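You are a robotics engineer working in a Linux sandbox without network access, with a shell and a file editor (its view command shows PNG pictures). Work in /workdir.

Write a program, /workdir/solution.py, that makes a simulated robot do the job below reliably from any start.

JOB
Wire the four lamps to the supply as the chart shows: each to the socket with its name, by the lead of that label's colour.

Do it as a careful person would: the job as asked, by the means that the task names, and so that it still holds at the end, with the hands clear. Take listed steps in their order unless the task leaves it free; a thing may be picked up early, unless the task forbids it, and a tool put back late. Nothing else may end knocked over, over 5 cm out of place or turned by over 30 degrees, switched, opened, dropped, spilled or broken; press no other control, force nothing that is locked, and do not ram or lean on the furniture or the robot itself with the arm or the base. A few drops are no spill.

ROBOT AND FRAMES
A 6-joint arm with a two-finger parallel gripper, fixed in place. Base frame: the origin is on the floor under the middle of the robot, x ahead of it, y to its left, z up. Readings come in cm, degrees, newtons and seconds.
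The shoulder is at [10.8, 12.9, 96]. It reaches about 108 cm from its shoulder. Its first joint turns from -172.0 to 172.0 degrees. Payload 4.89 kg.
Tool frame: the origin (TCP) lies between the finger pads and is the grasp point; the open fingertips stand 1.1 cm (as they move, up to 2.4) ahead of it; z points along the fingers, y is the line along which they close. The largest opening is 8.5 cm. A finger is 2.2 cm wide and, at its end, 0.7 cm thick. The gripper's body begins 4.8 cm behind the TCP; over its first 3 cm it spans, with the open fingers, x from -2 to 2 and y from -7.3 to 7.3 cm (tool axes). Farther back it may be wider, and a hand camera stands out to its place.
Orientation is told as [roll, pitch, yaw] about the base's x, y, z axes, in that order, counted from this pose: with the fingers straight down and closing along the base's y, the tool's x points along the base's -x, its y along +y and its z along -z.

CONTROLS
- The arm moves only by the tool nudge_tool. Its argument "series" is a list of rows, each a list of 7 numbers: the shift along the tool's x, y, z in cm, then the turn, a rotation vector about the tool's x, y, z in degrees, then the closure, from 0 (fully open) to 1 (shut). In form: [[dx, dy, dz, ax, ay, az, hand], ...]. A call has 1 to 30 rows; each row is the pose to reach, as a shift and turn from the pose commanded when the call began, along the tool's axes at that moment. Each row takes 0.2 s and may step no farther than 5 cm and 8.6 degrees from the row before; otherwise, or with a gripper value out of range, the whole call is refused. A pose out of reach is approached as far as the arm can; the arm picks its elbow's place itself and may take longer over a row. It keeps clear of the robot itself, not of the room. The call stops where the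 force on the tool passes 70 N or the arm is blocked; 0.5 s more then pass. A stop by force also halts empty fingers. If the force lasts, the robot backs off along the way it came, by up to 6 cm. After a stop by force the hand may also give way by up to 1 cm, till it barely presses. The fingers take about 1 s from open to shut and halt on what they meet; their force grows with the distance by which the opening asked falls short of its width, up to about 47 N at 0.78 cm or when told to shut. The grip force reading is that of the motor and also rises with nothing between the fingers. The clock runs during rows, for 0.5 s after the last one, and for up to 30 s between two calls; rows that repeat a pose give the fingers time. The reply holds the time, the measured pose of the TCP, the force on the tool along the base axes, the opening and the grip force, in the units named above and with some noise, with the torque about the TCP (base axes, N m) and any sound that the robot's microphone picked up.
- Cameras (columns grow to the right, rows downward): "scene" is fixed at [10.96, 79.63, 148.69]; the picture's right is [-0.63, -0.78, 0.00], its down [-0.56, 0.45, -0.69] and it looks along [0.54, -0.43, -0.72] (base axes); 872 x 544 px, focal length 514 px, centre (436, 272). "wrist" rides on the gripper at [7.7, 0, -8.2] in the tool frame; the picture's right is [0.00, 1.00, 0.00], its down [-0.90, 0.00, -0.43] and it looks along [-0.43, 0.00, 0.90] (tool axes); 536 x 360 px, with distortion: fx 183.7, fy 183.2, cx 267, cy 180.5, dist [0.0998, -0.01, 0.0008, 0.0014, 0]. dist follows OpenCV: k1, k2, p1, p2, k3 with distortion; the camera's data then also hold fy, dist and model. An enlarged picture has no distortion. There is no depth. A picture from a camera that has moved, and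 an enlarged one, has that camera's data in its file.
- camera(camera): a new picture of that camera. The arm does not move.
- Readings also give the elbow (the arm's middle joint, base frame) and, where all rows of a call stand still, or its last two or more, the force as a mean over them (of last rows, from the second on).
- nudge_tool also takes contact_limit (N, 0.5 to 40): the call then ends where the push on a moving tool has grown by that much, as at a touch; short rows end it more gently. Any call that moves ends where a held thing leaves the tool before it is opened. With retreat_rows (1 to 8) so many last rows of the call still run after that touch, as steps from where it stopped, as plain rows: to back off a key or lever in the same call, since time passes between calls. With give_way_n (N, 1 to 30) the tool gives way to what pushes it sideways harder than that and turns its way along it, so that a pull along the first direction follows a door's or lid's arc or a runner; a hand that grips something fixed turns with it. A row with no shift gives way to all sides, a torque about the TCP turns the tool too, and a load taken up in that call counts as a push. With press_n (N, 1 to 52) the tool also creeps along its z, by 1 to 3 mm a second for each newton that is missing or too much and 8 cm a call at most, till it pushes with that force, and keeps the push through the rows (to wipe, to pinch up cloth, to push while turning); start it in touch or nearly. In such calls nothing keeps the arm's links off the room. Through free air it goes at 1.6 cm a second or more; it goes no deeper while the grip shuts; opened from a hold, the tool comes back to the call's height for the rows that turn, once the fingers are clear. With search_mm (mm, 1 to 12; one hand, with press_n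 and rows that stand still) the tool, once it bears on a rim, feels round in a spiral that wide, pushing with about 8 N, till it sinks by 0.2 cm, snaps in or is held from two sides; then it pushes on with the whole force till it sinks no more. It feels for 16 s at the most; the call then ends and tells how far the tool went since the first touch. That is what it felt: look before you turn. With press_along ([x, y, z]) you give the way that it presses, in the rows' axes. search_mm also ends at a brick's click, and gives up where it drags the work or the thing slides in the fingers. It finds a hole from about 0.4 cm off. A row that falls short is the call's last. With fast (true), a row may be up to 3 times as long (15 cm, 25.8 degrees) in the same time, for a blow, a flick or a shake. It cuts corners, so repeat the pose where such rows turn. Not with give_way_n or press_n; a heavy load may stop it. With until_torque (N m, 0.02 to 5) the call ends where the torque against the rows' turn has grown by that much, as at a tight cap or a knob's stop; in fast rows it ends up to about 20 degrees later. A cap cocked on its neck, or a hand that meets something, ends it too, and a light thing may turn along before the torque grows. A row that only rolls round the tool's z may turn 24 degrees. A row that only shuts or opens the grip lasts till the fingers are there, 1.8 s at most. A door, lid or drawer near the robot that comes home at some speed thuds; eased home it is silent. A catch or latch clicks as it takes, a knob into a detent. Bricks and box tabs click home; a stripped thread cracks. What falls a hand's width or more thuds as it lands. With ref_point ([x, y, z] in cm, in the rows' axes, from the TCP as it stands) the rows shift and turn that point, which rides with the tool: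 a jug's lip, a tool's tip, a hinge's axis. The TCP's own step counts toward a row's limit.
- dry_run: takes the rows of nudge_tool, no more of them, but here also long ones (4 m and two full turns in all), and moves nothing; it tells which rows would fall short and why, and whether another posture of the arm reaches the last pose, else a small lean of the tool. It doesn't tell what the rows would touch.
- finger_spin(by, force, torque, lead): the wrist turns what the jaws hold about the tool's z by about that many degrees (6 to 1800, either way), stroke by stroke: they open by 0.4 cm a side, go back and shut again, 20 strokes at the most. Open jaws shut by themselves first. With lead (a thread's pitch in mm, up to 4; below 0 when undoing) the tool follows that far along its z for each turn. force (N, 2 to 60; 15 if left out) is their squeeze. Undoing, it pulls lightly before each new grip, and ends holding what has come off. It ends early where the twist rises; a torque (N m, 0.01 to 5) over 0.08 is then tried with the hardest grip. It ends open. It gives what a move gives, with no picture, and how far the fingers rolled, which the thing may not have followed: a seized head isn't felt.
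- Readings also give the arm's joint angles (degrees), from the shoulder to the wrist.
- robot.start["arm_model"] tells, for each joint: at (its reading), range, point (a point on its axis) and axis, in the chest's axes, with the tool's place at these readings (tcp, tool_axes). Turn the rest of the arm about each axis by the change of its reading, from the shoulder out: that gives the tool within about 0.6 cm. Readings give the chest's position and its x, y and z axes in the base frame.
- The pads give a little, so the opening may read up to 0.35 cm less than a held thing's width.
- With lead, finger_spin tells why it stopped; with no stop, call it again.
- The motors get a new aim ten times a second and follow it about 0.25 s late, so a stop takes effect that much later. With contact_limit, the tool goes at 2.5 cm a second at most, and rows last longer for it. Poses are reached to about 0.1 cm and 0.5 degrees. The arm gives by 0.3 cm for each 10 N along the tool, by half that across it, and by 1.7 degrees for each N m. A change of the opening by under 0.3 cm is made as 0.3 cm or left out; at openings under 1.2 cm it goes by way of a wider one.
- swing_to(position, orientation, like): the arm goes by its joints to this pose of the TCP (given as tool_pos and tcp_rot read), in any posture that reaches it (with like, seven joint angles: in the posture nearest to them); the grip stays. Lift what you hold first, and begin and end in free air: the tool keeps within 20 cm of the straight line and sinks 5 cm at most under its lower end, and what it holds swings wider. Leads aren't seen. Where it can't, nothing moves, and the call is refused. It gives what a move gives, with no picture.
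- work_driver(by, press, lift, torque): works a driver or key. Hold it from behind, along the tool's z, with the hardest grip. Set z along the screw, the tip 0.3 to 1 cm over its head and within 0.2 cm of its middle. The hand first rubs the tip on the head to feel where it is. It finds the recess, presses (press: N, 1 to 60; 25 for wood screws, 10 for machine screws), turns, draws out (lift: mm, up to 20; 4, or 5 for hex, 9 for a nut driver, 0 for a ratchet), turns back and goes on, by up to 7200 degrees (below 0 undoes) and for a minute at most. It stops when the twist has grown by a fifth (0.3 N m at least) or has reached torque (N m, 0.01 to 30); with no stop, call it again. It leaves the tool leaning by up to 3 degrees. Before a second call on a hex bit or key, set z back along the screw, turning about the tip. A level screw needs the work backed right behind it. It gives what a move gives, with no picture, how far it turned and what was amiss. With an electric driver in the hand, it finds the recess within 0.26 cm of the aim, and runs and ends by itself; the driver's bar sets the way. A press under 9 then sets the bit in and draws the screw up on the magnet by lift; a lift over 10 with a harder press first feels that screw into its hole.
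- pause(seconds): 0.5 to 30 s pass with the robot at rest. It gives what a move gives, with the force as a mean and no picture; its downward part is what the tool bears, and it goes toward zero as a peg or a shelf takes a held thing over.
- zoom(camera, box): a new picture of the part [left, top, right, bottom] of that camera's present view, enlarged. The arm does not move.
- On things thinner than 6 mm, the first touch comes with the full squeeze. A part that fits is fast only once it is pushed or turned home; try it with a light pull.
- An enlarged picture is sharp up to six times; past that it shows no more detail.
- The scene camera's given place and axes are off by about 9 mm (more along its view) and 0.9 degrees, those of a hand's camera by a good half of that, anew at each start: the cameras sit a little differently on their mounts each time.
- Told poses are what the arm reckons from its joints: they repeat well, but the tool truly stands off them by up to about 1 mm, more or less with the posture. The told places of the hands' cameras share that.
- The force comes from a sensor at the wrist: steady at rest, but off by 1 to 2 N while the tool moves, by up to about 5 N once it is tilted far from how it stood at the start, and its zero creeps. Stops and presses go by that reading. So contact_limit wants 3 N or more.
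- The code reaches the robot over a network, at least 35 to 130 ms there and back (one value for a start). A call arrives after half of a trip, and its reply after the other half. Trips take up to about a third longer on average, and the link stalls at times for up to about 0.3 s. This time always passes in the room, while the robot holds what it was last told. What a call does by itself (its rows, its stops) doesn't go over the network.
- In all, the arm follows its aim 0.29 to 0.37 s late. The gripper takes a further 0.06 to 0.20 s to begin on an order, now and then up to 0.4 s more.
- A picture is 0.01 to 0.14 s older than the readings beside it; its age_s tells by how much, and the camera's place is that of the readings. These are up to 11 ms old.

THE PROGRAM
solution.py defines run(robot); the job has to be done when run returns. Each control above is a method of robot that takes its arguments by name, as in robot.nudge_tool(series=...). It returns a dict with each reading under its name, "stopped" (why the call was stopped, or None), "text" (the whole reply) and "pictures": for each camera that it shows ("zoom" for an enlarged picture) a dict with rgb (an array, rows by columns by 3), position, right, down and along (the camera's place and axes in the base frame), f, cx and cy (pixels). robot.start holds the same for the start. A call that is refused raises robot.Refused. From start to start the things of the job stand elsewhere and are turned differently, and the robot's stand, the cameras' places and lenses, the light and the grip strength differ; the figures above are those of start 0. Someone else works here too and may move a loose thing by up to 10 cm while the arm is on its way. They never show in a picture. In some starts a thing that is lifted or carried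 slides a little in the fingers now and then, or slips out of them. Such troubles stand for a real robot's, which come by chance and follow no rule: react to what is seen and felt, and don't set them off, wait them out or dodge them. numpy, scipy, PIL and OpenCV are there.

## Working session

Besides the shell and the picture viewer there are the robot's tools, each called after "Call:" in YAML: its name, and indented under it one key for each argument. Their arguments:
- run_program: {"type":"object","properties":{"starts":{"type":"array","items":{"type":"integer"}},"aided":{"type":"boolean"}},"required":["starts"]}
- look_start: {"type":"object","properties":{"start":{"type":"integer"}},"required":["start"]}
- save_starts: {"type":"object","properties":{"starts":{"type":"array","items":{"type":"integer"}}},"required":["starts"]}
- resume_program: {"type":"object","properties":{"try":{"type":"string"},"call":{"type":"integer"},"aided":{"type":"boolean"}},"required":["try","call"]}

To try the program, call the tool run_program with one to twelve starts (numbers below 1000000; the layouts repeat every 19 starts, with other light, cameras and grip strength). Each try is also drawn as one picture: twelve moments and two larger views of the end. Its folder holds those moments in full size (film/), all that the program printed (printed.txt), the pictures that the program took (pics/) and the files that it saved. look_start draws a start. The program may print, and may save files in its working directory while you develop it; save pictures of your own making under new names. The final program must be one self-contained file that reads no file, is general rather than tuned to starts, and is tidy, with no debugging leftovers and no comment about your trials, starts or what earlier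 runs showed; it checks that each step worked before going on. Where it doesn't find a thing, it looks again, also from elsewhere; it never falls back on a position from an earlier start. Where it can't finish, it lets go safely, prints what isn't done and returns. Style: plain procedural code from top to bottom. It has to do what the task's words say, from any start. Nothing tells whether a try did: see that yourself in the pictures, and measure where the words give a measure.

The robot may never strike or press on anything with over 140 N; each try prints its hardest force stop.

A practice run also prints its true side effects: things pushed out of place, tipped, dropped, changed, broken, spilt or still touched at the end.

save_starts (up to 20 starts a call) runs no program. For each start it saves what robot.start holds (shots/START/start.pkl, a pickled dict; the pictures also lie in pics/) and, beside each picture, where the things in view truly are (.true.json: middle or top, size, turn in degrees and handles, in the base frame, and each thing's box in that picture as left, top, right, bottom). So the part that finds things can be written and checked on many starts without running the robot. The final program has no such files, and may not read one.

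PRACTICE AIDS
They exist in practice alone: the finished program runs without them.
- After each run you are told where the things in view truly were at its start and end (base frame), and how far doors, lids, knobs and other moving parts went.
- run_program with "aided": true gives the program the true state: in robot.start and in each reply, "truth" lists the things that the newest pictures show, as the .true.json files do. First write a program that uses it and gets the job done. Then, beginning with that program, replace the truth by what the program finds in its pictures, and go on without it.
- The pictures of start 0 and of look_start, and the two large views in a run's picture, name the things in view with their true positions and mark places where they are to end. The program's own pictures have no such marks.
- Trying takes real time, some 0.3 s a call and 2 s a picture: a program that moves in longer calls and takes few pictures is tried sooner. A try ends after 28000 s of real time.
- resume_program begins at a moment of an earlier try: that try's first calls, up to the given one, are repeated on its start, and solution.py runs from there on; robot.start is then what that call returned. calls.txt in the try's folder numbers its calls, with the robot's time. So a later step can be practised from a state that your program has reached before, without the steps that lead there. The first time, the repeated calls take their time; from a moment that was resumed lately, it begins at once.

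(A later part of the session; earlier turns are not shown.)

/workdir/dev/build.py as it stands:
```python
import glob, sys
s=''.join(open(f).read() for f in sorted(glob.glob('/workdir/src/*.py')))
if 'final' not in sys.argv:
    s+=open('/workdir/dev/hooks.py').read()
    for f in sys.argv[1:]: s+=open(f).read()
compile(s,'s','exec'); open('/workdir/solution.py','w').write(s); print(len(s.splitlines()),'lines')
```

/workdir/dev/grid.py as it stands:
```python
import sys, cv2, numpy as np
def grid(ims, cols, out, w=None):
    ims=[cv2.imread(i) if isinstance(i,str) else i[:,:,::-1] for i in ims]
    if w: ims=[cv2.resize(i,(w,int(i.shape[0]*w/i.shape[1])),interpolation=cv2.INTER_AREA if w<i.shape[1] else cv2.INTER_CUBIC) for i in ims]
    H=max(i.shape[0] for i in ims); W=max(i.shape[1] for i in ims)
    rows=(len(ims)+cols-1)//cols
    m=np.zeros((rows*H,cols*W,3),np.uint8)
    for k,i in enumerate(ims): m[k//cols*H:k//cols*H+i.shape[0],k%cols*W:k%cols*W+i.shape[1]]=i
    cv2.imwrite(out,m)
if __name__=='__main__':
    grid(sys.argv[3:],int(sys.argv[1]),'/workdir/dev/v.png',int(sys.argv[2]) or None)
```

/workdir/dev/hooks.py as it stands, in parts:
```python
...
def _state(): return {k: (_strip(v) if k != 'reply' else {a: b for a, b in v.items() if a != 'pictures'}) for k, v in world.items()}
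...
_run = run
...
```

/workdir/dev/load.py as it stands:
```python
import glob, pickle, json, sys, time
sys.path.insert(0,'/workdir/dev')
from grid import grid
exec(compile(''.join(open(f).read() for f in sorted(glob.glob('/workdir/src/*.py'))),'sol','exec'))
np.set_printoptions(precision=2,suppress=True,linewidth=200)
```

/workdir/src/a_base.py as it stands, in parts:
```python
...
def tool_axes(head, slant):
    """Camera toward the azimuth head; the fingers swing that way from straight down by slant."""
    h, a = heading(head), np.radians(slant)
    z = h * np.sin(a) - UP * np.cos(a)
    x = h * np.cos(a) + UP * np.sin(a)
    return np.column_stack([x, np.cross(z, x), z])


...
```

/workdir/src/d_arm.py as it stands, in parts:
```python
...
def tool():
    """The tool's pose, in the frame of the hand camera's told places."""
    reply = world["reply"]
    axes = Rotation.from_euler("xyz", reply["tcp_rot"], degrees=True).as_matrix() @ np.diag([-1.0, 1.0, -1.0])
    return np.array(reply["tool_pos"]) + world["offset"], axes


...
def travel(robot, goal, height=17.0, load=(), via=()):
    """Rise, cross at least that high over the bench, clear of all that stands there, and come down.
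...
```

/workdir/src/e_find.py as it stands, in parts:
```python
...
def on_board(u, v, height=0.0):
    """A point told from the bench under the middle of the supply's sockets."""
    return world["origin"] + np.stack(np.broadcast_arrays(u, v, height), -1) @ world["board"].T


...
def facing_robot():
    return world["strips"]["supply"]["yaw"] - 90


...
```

```bash
cd /workdir; grep -v "  step \|  fit " runs/018_start2/printed.txt | cut -c1-200 | sed -n '95,175p'
```

```text
[ 274  472.2] choose_grasp -> fit True cost 1.5 w 1.8 open 3.4 held [-0.27  0.    2.45] a 42.0 yaw 0.0 gap 0.30 
[ 279  483.2] take -> True width 1.81 
[ 281  484.5] pose_in_hand -> [-0.24  0.02  2.41] a 42.9 yaw 0.3 gap 0.30 borne 4.7 est tilt 88.9 | err [0.03 0.06 0.06] tilt 90 (1.7s)
[ 282  498.2] bring_over -> True at [ 8.95 -1.92 10.44] 
[ 284  499.9] pose_in_hand -> [-0.12  0.01  2.31] a 34.8 yaw 0.3 gap 0.23 borne 4.9 est tilt 7.9 | err [ 0.11 -0.12 -0.02] tilt 1 (1.6s)
[ 289  506.4] pose_in_hand -> [-0.17  0.01  2.36] a 35.1 yaw 0.3 gap 0.22 borne 4.0 est tilt 0.5 | err [ 0.06 -0.08  0.04] tilt 7 (1.8s)
[ 289  506.4] socket_seen -> [0. 0. 0.] 
[ 290  509.3] take_aim -> [-0.11  0.01  2.22] a 35.1 yaw 0.3 gap 0.19 tip [1.77 0.02 3.54] (1.9s)
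[ 293  514.3] line_up -> err [ 0.   -0.03 -0.03] 0.4 
[ 297  519.1] press -> False 0.97 
[ 300  521.6] pose_in_hand -> [-0.26  0.01  2.46] a 36.1 yaw 0.3 gap 0.22 borne 4.4 est tilt 1.0 | err [0.1  0.08 0.05] tilt 6 (1.5s)
[ 305  528.1] pose_in_hand -> [-0.28  0.    2.48] a 36.4 yaw 0.2 gap 0.21 borne 4.2 est tilt 0.7 | err [0.06 0.15 0.07] tilt 5 (1.5s)
[ 305  528.1] socket_seen -> [-0.01 -0.14  0.  ] 
[ 306  530.7] take_aim -> [-0.29  0.    2.49] a 36.4 yaw 0.2 gap 0.22 tip [1.56 0.01 3.85] (1.5s)
[ 307  532.2] line_up -> err [-0.03 -0.03  0.  ] 0.7 
[ 316  543.7] press -> False 0.27 
[ 327  557.9] press -> False -0.57 
[ 331  565.3] come_clear -> at [ 8.88 -8.59 11.71] 
[ 331  565.3] connect -> ======= supply green True (11.7s)
[ 331  565.3] connect ======= supply yellow
[ 334  566.3] survey -> [[27.9, 21.8], [34.3, 23.1]] 
[ 343  573.5] survey -> [[28.0, 21.8]] 
[ 349  577.9] survey -> [[28.0, 21.8], [33.8, 23.8]] 
[ 358  585.4] survey -> [] 
[ 361  587.0] survey -> [] 
[ 364  588.5] survey -> [] 
[ 367  590.0] survey -> [] 
[ 370  591.6] survey -> [[31.4, 25.8]] 
[ 376  596.0] survey -> [[33.2, 24.5]] 
[ 382  600.5] survey -> [] 
[ 382  600.5] connect -> ======= supply yellow False (5.3s)
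[ 382  600.5] connect ======= supply yellow
[ 385  602.0] survey -> [[28.0, 21.6]] 
[ 391  606.5] survey -> [[28.0, 21.8], [33.9, 23.3]] 
[ 400  614.0] survey -> [] 
[ 403  615.5] survey -> [[31.4, 25.8]] 
[ 409  620.0] survey -> [] 
[ 412  621.5] survey -> [] 
[ 415  623.0] survey -> [] 
[ 418  624.5] survey -> [] 
[ 421  626.1] survey -> [] 
[ 424  627.8] survey -> [] 
[ 424  627.8] connect -> ======= supply yellow False (4.8s)
[ 424  627.8] connect ======= lamp yellow
[ 427  629.3] survey -> [[28.0, 21.7]] 
[ 433  633.8] survey -> [[27.9, 21.8], [33.7, 23.9]] 
[ 442  641.3] survey -> [[27.9, 21.8]] 
[ 448  645.8] survey -> [] 
[ 451  647.2] survey -> [] 
[ 454  648.8] survey -> [[34.0, 23.3]] 
[ 460  653.2] survey -> [] 
[ 463  654.8] survey -> [[31.4, 25.8]] 
[ 469  659.1] survey -> [] 
[ 472  660.6] survey -> [] 
[ 472  660.6] connect -> ======= lamp yellow False (4.8s)
[ 472  660.6] connect ======= lamp yellow
[ 475  662.1] survey -> [[27.8, 22.0], [33.7, 23.9]] 
[ 484  669.5] survey -> [[28.0, 21.8]] 
[ 490  674.1] survey -> [[28.0, 21.6], [34.7, 22.2]] 
[ 499  681.5] survey -> [] 
[ 502  682.9] survey -> [] 
[ 505  684.4] survey -> [[28.2, 22.4], [31.4, 25.8]] 
[ 514  691.8] survey -> [] 
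[ 517  693.3] survey -> [] 
[ 520  694.8] survey -> [] 
[ 523  696.3] survey -> [] 
[ 523  696.3] connect -> ======= lamp yellow False (5.0s)
[ 523  696.3] connect ======= supply blue
[ 526  697.8] survey -> [] 
[ 529  699.4] survey -> [] 
[ 532  700.8] survey -> [] 
[ 535  702.4] survey -> [] 
[ 538  703.8] survey -> [] 
[ 541  705.4] survey -> [] 
[ 544  706.8] survey -> [] 
[ 547  708.4] survey -> [] 
[ 550  709.8] survey -> [] 
[ 553  711.3] survey -> [] 
[ 553  711.3] connect -> ======= supply blue False (3.4s)
[ 553  711.3] connect ======= supply blue
[ 556  712.8] survey -> [] 
```

```bash
cd /workdir; awk '/^\[ 307/,/^\[ 350/' runs/018_start2/printed.txt | cut -c1-260; sed -n '326,345p' runs/018_start2/calls.txt
```

```text
[ 307  532.2] line_up -> err [-0.03 -0.03  0.  ] 0.7 
[ 308  533.3]       step [0. 0. 0.] at [ 8.94 -2.32  8.1 ] F [ 0.92 -0.72  0.78] 1.81
[ 309  534.7]       step [ 0.    0.   -0.59] at [ 8.96 -2.3   7.56] F [ 0.54 -0.03  3.14] 1.81
[ 310  536.0]       step [-0.    0.01 -0.3 ] at [ 8.96 -2.3   7.41] F [ 0.38 -0.4   8.62] 1.81
[ 311  537.3]       step [-0.01  0.   -0.3 ] at [ 8.95 -2.32  7.31] F [ 0.47 -0.15 12.75] 1.81
[ 312  538.6]       step [-0.01  0.01 -0.3 ] at [ 8.94 -2.34  7.26] F [ 0.45 -0.06 19.44] 1.81
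[ 313  540.0]       step [-0.01  0.01 -0.45] at [ 8.94 -2.34  7.22] F [-0.3   1.   31.52] 1.81
[ 314  541.3]       step [-0.01  0.02 -0.45] at [ 8.94 -2.37  7.17] F [ 0.76 -0.12 42.96] 1.81
[ 315  542.6]       step [-0.    0.01 -0.45] at [ 8.91 -2.38  6.92] F [ 3.37 -0.07 50.82] 1.81
[ 316  543.7]       step [ 0.01 -0.04  1.63] at [ 8.95 -2.29  6.92] F [1.84 0.84 4.9 ] 1.81
[ 316  543.7] press -> False 0.27 
[ 318  546.2]       step [0.  0.  0.4] at [ 8.93 -2.27  7.26] F [ 0.71 -0.28  0.7 ] 2.27
[ 320  548.6]       step [0. 0. 0.] at [ 8.93 -2.25  7.31] F [ 0.75 -0.91  3.63] 1.81
[ 321  549.9]       step [ 0.    0.   -0.25] at [ 8.94 -2.28  7.29] F [ 0.61 -0.49  9.46] 1.81
[ 322  551.3]       step [-0.    0.01 -0.3 ] at [ 8.92 -2.3   7.27] F [ 0.2  -0.61 16.6 ] 1.81
[ 323  552.6]       step [-0.01  0.   -0.3 ] at [ 8.92 -2.32  7.22] F [ 1.5  -3.29 24.  ] 1.81
[ 324  553.9]       step [ 0.01 -0.03 -0.45] at [ 8.93 -2.32  7.19] F [ 0.38  2.28 37.1 ] 1.81
[ 325  555.2]       step [-0.    0.04 -0.45] at [ 8.91 -2.35  7.12] F [ 2.39  1.77 46.8 ] 1.81
[ 326  556.8]       step [ 0.02  0.03 -0.45] at [ 8.91 -2.36  6.41] F [ 0.28 -1.76 39.44] 1.81
[ 327  557.9]       step [-0.01 -0.05  1.27] at [ 8.89 -2.28  6.46] F [ 2.05 -1.35  5.5 ] 1.81
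[ 327  557.9] press -> False -0.57 
[ 331  565.3] come_clear -> at [ 8.88 -8.59 11.71] 
[ 331  565.3] connect -> ======= supply green True (11.7s)
[ 331  565.3] connect ======= supply yellow
[ 334  566.3] survey -> [[27.9, 21.8], [34.3, 23.1]] 
[ 343  573.5] survey -> [[28.0, 21.8]] 
[ 349  577.9] survey -> [[28.0, 21.8], [33.8, 23.8]] 
[ 358  585.4] survey -> [] 
[ 361  587.0] survey -> [] 
[ 364  588.5] survey -> [] 
[ 367  590.0] survey -> [] 
[ 370  591.6] survey -> [[31.4, 25.8]] 
[ 376  596.0] survey -> [[33.2, 24.5]] 
[ 382  600.5] survey -> [] 
[ 382  600.5] connect -> ======= supply yellow False (5.3s)
[ 382  600.5] connect ======= supply yellow
[ 385  602.0] survey -> [[28.0, 21.6]] 
[ 391  606.5] survey -> [[28.0, 21.8], [33.9, 23.3]] 
[ 400  614.0] survey -> [] 
[ 403  615.5] survey -> [[31.4, 25.8]] 
[ 409  620.0] survey -> [] 
[ 412  621.5] survey -> [] 
[ 415  623.0] survey -> [] 
[ 418  624.5] survey -> [] 
[ 421  626.1] survey -> [] 
[ 424  627.8] survey -> [] 
[ 424  627.8] connect -> ======= supply yellow False (4.8s)
[ 424  627.8] connect ======= lamp yellow
[ 427  629.3] survey -> [[28.0, 21.7]] 
[ 433  633.8] survey -> [[27.9, 21.8], [33.7, 23.9]] 
[ 442  641.3] survey -> [[27.9, 21.8]] 
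[ 448  645.8] survey -> [] 
[ 451  647.2] survey -> [] 
[ 454  648.8] survey -> [[34.0, 23.3]] 
[ 460  653.2] survey -> [] 
[ 463  654.8] survey -> [[31.4, 25.8]] 
[ 469  659.1] survey -> [] 
[ 472  660.6] survey -> [] 
[ 472  660.6] connect -> ======= lamp yellow False (4.8s)
[ 472  660.6] connect ======= lamp yellow
[ 475  662.1] survey -> [[27.8, 22.0], [33.7, 23.9]] 
[ 484  669.5] survey -> [[28.0, 21.8]] 
[ 490  674.1] survey -> [[28.0, 21.6], [34.7, 22.2]] 
[ 499  681.5] survey -> [] 
[ 502  682.9] survey -> [] 
[ 505  684.4] survey -> [[28.2, 22.4], [31.4, 25.8]] 
[ 514  691.8] survey -> [] 
[ 517  693.3] survey -> [] 
[ 520  694.8] survey -> [] 
[ 523  696.3] survey -> [] 
[ 523  696.3] connect -> ======= lamp yellow False (5.0s)
[ 523  696.3] connect ======= supply blue
[ 526  697.8] survey -> [] 
[ 529  699.4] survey -> [] 
[ 532  700.8] survey -> [] 
[ 535  702.4] survey -> [] 
[ 538  703.8] survey -> [] 
[ 541  705.4] survey -> [] 
[ 544  706.8] survey -> [] 
[ 547  708.4] survey -> [] 
[ 550  709.8] survey -> [] 
[ 553  711.3] survey -> [] 
[ 553  711.3] connect -> ======= supply blue False (3.4s)
[ 553  711.3] connect ======= supply blue
[ 556  712.8] survey -> [] 
[ 559  714.3] survey -> [] 
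[ 562  715.6] survey -> [] 
[ 565  717.1] survey -> [] 
[ 568  718.7] survey -> [] 
[ 571  720.1] survey -> [] 
[ 574  721.8] survey -> [] 
[ 577  723.3] survey -> [] 
[ 580  724.7] survey -> [] 
[ 583  726.2] survey -> [] 
[ 583  726.2] connect -> ======= supply blue False (3.4s)
[ 583  726.2] connect ======= lamp blue
[ 586  727.7] survey -> [] 
[ 589  729.0] survey -> [] 
[ 592  730.6] survey -> [] 
[ 595  732.1] survey -> [] 
[ 598  733.6] survey -> [] 
[ 601  735.1] survey -> [] 
[ 604  736.6] survey -> [] 
[ 607  738.1] survey -> [] 
[ 610  739.6] survey -> [] 
[ 613  741.2] survey -> [] 
[ 613  741.2] connect -> ======= lamp blue False (3.7s)
[ 613  741.2] connect ======= lamp blue
[ 616  742.7] survey -> [] 
[ 619  744.3] survey -> [] 
[ 622  745.8] survey -> [] 
[ 625  747.2] survey -> [] 
[ 628  748.8] survey -> [] 
[ 631  750.3] survey -> [] 
[ 634  751.8] survey -> [] 
[ 637  753.3] survey -> [] 
[ 640  754.8] survey -> [] 
[ 643  756.2] survey -> [] 
[ 643  756.2] connect -> ======= lamp blue False (3.8s)
[ 643  756.2] connect ======= supply yellow
[ 646  757.7] survey -> [[27.8, 22.1], [33.7, 23.8]] 
[ 655  765.1] survey -> [[27.9, 21.8], [35.8, 20.5], [33.9, 23.4]] 
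[ 667  775.5] survey -> [[27.9, 21.8]] 
[ 673  780.0] survey -> [] 
[ 676  781.5] survey -> [] 
[ 679  783.1] survey -> [[31.4, 25.8]] 
[ 685  787.5] survey -> [] 
[ 688  788.9] survey -> [] 
[ 691  790.4] survey -> [] 
[ 694  791.9] survey -> [] 
[ 694  791.9] connect -> ======= supply yellow False (5.1s)
[ 694  791.9] connect ======= lamp yellow
[ 697  793.4] survey -> [[27.9, 21.8]] 
[ 703  797.9] survey -> [[27.9, 21.9]] 
[ 709  802.4] survey -> [[27.9, 21.8]] 
[ 715  807.0] survey -> [] 
[ 718  808.4] survey -> [] 
[ 721  809.9] survey -> [] 
[ 724  811.4] survey -> [] 
[ 727  812.9] survey -> [] 
[ 730  814.4] survey -> [] 
[ 733  816.0] survey -> [] 
[ 733  816.0] connect -> ======= lamp yellow False (4.5s)
[ 733  816.0] connect ======= supply blue
[ 736  817.5] survey -> [] 
[ 739  819.0] survey -> [] 
[ 742  820.5] survey -> [] 
[ 745  822.0] survey -> [] 
[ 748  823.5] survey -> [] 
[ 751  825.0] survey -> [] 
[ 754  826.4] survey -> [] 
[ 757  827.9] survey -> [] 
[ 760  829.4] survey -> [] 
[ 763  830.9] survey -> [] 
[ 763  830.9] connect -> ======= supply blue False (3.6s)
[ 763  830.9] connect ======= lamp blue
[ 766  832.4] survey -> [] 
[ 769  834.0] survey -> [] 
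[ 772  835.6] survey -> [] 
[ 775  837.1] survey -> [] 
[ 778  838.6] survey -> [] 
[ 781  840.1] survey -> [] 
[ 784  841.6] survey -> [] 
[ 787  843.2] survey -> [] 
[ 790  844.7] survey -> [] 
[ 793  846.2] survey -> [] 
[ 793  846.2] connect -> ======= lamp blue False (3.9s)
[ 796  849.5] inspect -> open [('lamp', 'red'), ('lamp', 'green'), ('supply', 'red'), ('supply', 'green'), ('supply', 'yellow'), ('lamp', 'yellow'), ('supply', 'blue'), ('lamp', 'blue')] 
[ 796  849.5] connect ======= lamp red
[ 799  850.5] survey -> [] 
[ 802  851.9] survey -> [] 
[ 805  853.4] survey -> [] 
[ 808  855.0] survey -> [[-34.0, 28.2]] 
[ 813  862.0] plug_in -> None 
[ 816  865.0] survey -> [[-2.6, 12.3], [-2.2, 15.3], [7.3, 14.7], [1.4, 21.2]] 
[ 822  872.1] plug_in -> None 
[ 828  879.0] plug_in -> None (1.2s)
[ 834  885.9] plug_in -> None (2.5s)
[ 840  894.2] plug_in -> None 
[ 843  897.2] survey -> [[-12.7, 0.2], [-17.1, 2.8], [2.4, 14.0]] 
[ 849  904.8] plug_in -> [-9.01  0.02  5.48] head 47 down 89 roll 50 | err [0.09 0.03 0.04] tilt 0 (1.3s)
[ 855  912.1] plug_in -> None 
[ 861  918.7] plug_in -> [ 4.04 12.54  4.68] head 59 down 89 roll 58 | err [0.02 0.08 0.05] tilt 1 (1.0s)
[ 861  918.7] connect -> ======= lamp red True (10.6s)
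[ 861  918.7] connect ======= lamp green
[ 864  922.0] survey -> [[10.2, 0.2], [-4.4, 14.2]] 
[ 870  929.4] plug_in -> None (2.4s)
[ 876  938.8] plug_in -> None (3.5s)
[ 879  944.2] survey -> [[12.8, 0.2]] 
[ 885  952.0] plug_in -> [ 8.96 -0.09  5.7 ] head 149 down 88 roll 30 | err [ 0.1  -0.02  0.06] tilt 1 
[ 888  955.1] survey -> [[-6.4, 13.8]] 
[ 894  961.7] plug_in -> [-3.96 12.53  4.7 ] head 16 down 90 roll 18 | err [0.09 0.04 0.07] tilt 1 (1.1s)
[ 894  961.7] connect -> ======= lamp green True (9.6s)
Not done: the yellow lead is not in its supply socket.
Not done: the yellow lead is not in its lamp socket.
Not done: the blue lead is not in its supply socket.
Not done: the blue lead is not in its lamp socket.
326 556.8 s nudge_tool
327 557.9 s nudge_tool
328 559.6 s nudge_tool
329 562.9 s nudge_tool
330 563.1 s zoom
331 565.3 s nudge_tool
332 566.3 s nudge_tool
333 566.4 s zoom
334 566.6 s zoom
335 567.7 s nudge_tool
336 568.7 s nudge_tool
337 569.7 s nudge_tool
338 570.6 s nudge_tool
339 571.6 s nudge_tool
340 572.6 s nudge_tool
341 573.5 s nudge_tool
342 573.6 s zoom
343 573.9 s zoom
344 575.0 s nudge_tool
345 576.0 s nudge_tool
```

View /workdir/runs/018_start2/film.png

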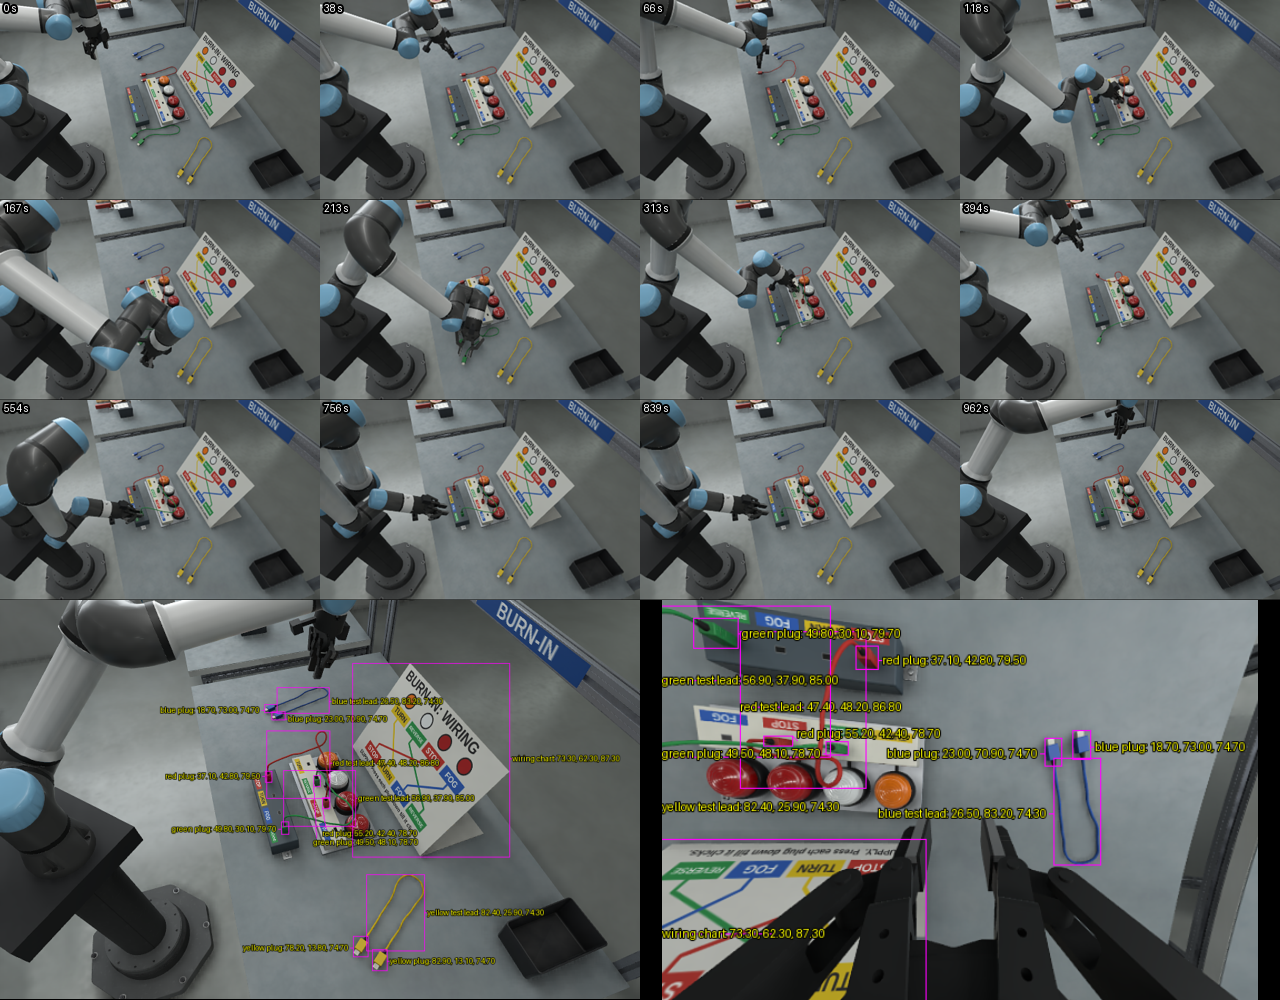

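```bash
cd /workdir; grep -l dry_run dev/*.py runs/*/solution.py; grep -h -i "fall short\|falls short\|fell short" runs/*/printed.txt | cut -c1-400 | head -5; cat > /tmp/t.py <<'EOF'
exec(open('/workdir/dev/load.py').read())
fs=sorted(glob.glob('runs/018_start8/pics/*_zoom.png'))[:10]
grid([cv2.imread(f)[:,:,::-1].copy() for f in fs[:6]],3,'dev/v.png',640)
print(open(fs[2][:-3]+'json').read())
EOF
python3 /tmp/t.py
```

```text
{"position": [60.3, 44.0, 102.95], "right": [-0.8681, -0.4963, -0.0], "down": [-0.448, 0.7837, 0.4302], "along": [-0.2135, 0.3735, -0.9027], "f": 294.0, "cx": 284.3, "cy": 216.9, "age_s": 0.042}
```

View /workdir/dev/v.png

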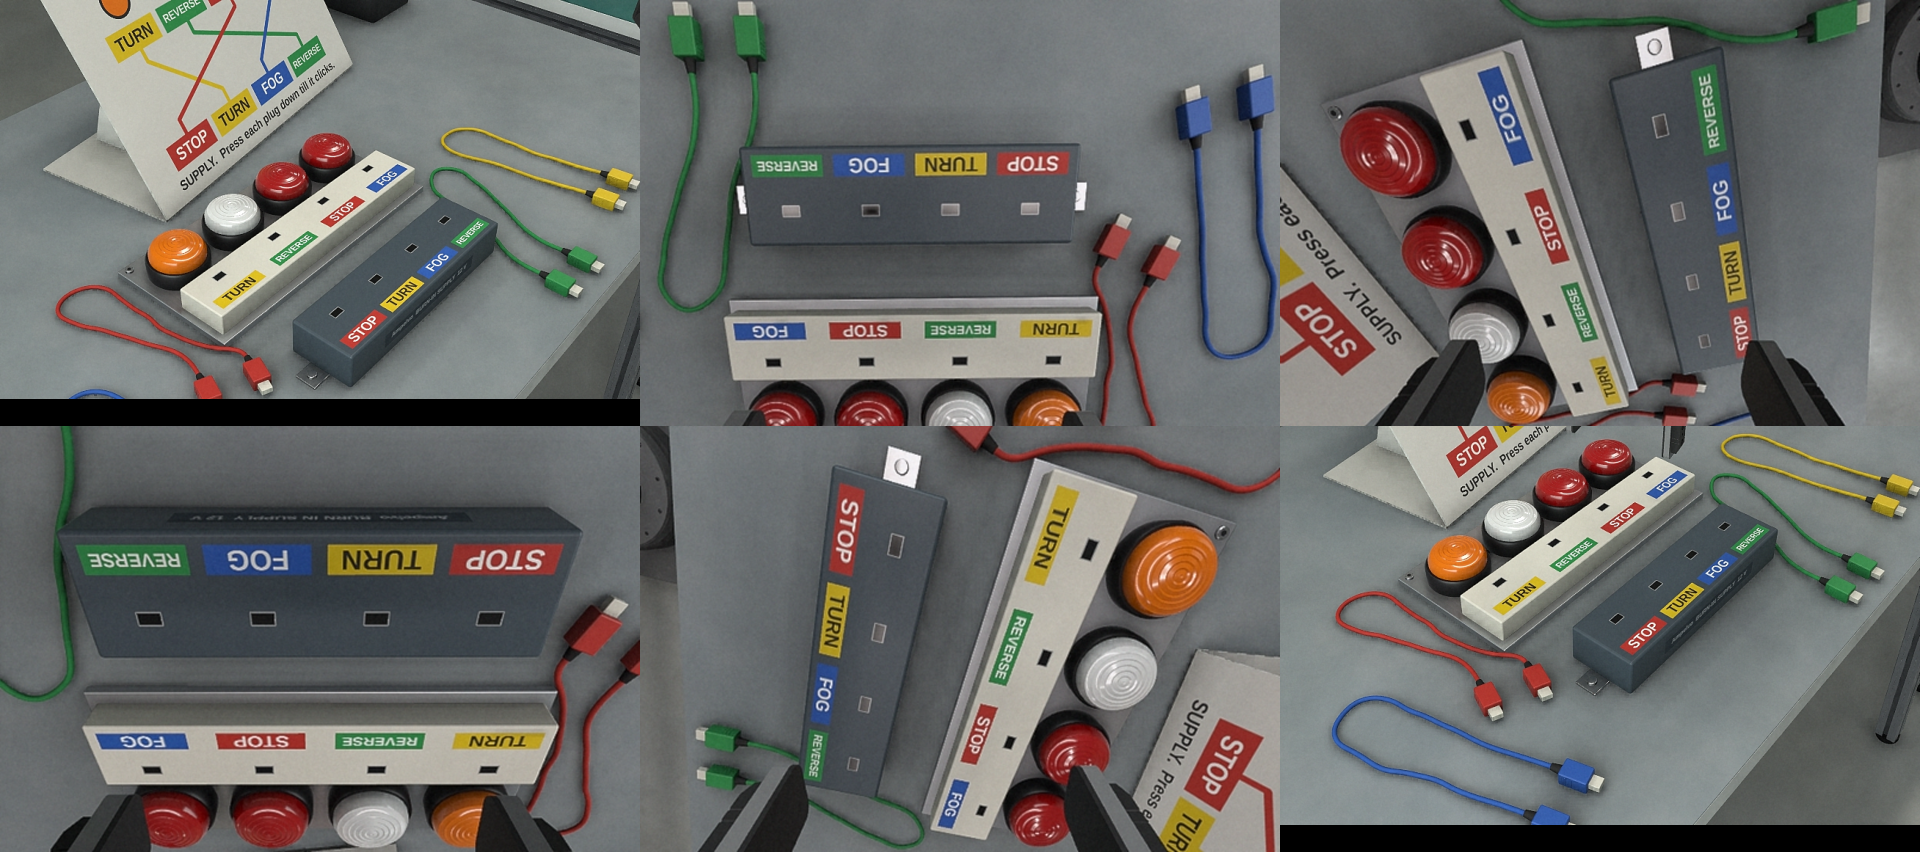

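```bash
cd /workdir; cat > dev/e11.py <<'EOF'


def wire_up(robot):
    rng = np.random.default_rng(1)
    travel(robot, (on_board(0, -2, 30), tool_axes(facing_robot(), 0)))
    out = []
    for k in range(260):
        u, v, h = rng.uniform(-30, 30), rng.uniform(-22, -2), rng.uniform(3, 36)
        head, slant = facing_robot() + rng.uniform(-50, 50), rng.uniform(-65, -15)
        pose = on_board(u, v, h), tool_axes(head, slant)
        here = tool()
        row = np.r_[(pose[0] - here[0]) @ here[1], Rotation.from_matrix(here[1].T @ pose[1]).as_rotvec(degrees=True), 0]
        r = robot.dry_run(series=[[float(x) for x in row]])
        if k < 12: print({a: b for a, b in r.items() if a not in robot.start or a == 'text'})
        out.append((pose, r['text'], (u, v, h, head - facing_robot(), slant)))
    _pk.dump((out, _state()), open('dry.pkl', 'wb'))
def run(robot):
    _run(robot)
EOF
python3 dev/build.py dev/e11.py; python3 - <<'EOF'
import pickle
L=pickle.load(open('/workdir/dev/layouts.pkl','rb')); print(type(L), len(L)); 
k=list(L)[0] if isinstance(L,dict) else 0; print(L[k])
EOF
```

```text
1468 lines
<class 'dict'> 28
{'lamp': {'order': ('yellow', 'green', 'red', 'blue'), 'middle': array([64.85156658, 36.1165044 , 77.4       ]), 'yaw': -45.02027575860016}, 'supply': {'order': ('red', 'yellow', 'blue', 'green'), 'middle': array([55.82412709, 27.25328414, 78.2       ]), 'yaw': -45.11443381053647}}
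```

Call:
run_program:
  starts: [2]
  aided: true

```text
start 2: the program ran to its end; ended at 55 s after 274 calls; force stops 0; side effects: none; picture: runs/019_start2/film.png
truly, at the start (base frame, cm): blue test lead middle [26.5, 83.2, 74.3]; blue plug middle [18.7, 73.0, 74.7], turned -26.0 degrees; blue plug middle [23.0, 70.9, 74.7], turned -26.0 degrees; red test lead middle [43.8, 65.6, 74.3]; red plug middle [33.7, 58.3, 74.7], turned -51.0 degrees; red plug middle [36.8, 54.6, 74.7], turned -51.0 degrees; green test lead middle [61.1, 28.2, 74.3]; green plug middle [50.9, 19.8, 74.7], turned -15.0 degrees; green plug middle [55.5, 18.5, 74.7], turned -15.0 degrees; yellow test lead middle [82.4, 25.9, 74.3]; yellow plug middle [78.2, 13.8, 74.7], turned -9.0 degrees; yellow plug middle [82.9, 13.1, 74.7], turned -9.0 degrees
truly, at the end (base frame, cm): blue test lead middle [26.5, 83.2, 74.3]; blue plug middle [18.7, 73.0, 74.7], turned -26.0 degrees; blue plug middle [23.0, 70.9, 74.7], turned -26.0 degrees; red test lead middle [43.8, 65.6, 74.3]; red plug middle [33.7, 58.3, 74.7], turned -51.0 degrees; red plug middle [36.8, 54.6, 74.7], turned -51.0 degrees; green test lead middle [61.1, 28.2, 74.3]; green plug middle [50.9, 19.8, 74.7], turned -15.0 degrees; green plug middle [55.5, 18.5, 74.7], turned -15.0 degrees; yellow test lead middle [82.4, 25.9, 74.3]; yellow plug middle [78.2, 13.8, 74.7], turned -9.0 degrees; yellow plug middle [82.9, 13.1, 74.7], turned -9.0 degrees
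[   0   19.0] calibrate -> 0.33 [ 0.17  0.59 -0.34  0.03  0.25  0.24] [(array([50.42, 43.27, 77.42]), np.float64(-44.91)), (array([41.3 , 34.13, 78.28]), np.float64(-44.91))] (3.5s)
{'text': 'every row is in reach', 'every row is in reach': ''}
{'text': 'every row is in reach', 'every row is in reach': ''}
{'text': 'every row is in reach', 'every row is in reach': ''}
{'text': "would fall short: row 1 (row 1: the arm would meet the robot's body; short by 4.8 cm and 12.0 degrees; another posture of the arm reaches the last pose)", 'would fall short': "row 1 (row 1: the arm would meet the robot's body; short by 4.8 cm and 12.0 degrees; another posture of the arm reaches the last pose)"}
{'text': 'every row is in reach', 'every row is in reach': ''}
{'text': 'every row is in reach', 'every row is in reach': ''}
{'text': 'every row is in reach', 'every row is in reach': ''}
{'text': 'every row is in reach', 'every row is in reach': ''}
{'text': 'every row is in reach', 'every row is in reach': ''}
{'text': 'every row is in reach', 'every row is in reach': ''}
{'text': 'every row is in reach', 'every row is in reach': ''}
{'text': 'every row is in reach', 'every row is in reach': ''}
Not done: the red lead is not in its supply socket.
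Not done: the red lead is not in its lamp socket.
Not done: the yellow lead is not in its supply socket.
Not done: the yellow lead is not in its lamp socket.
Not done: the green lead is not in its supply socket.
Not done: the green lead is not in its lamp socket.
Not done: the blue lead is not in its supply socket.
Not done: the blue lead is not in its lamp socket.
```

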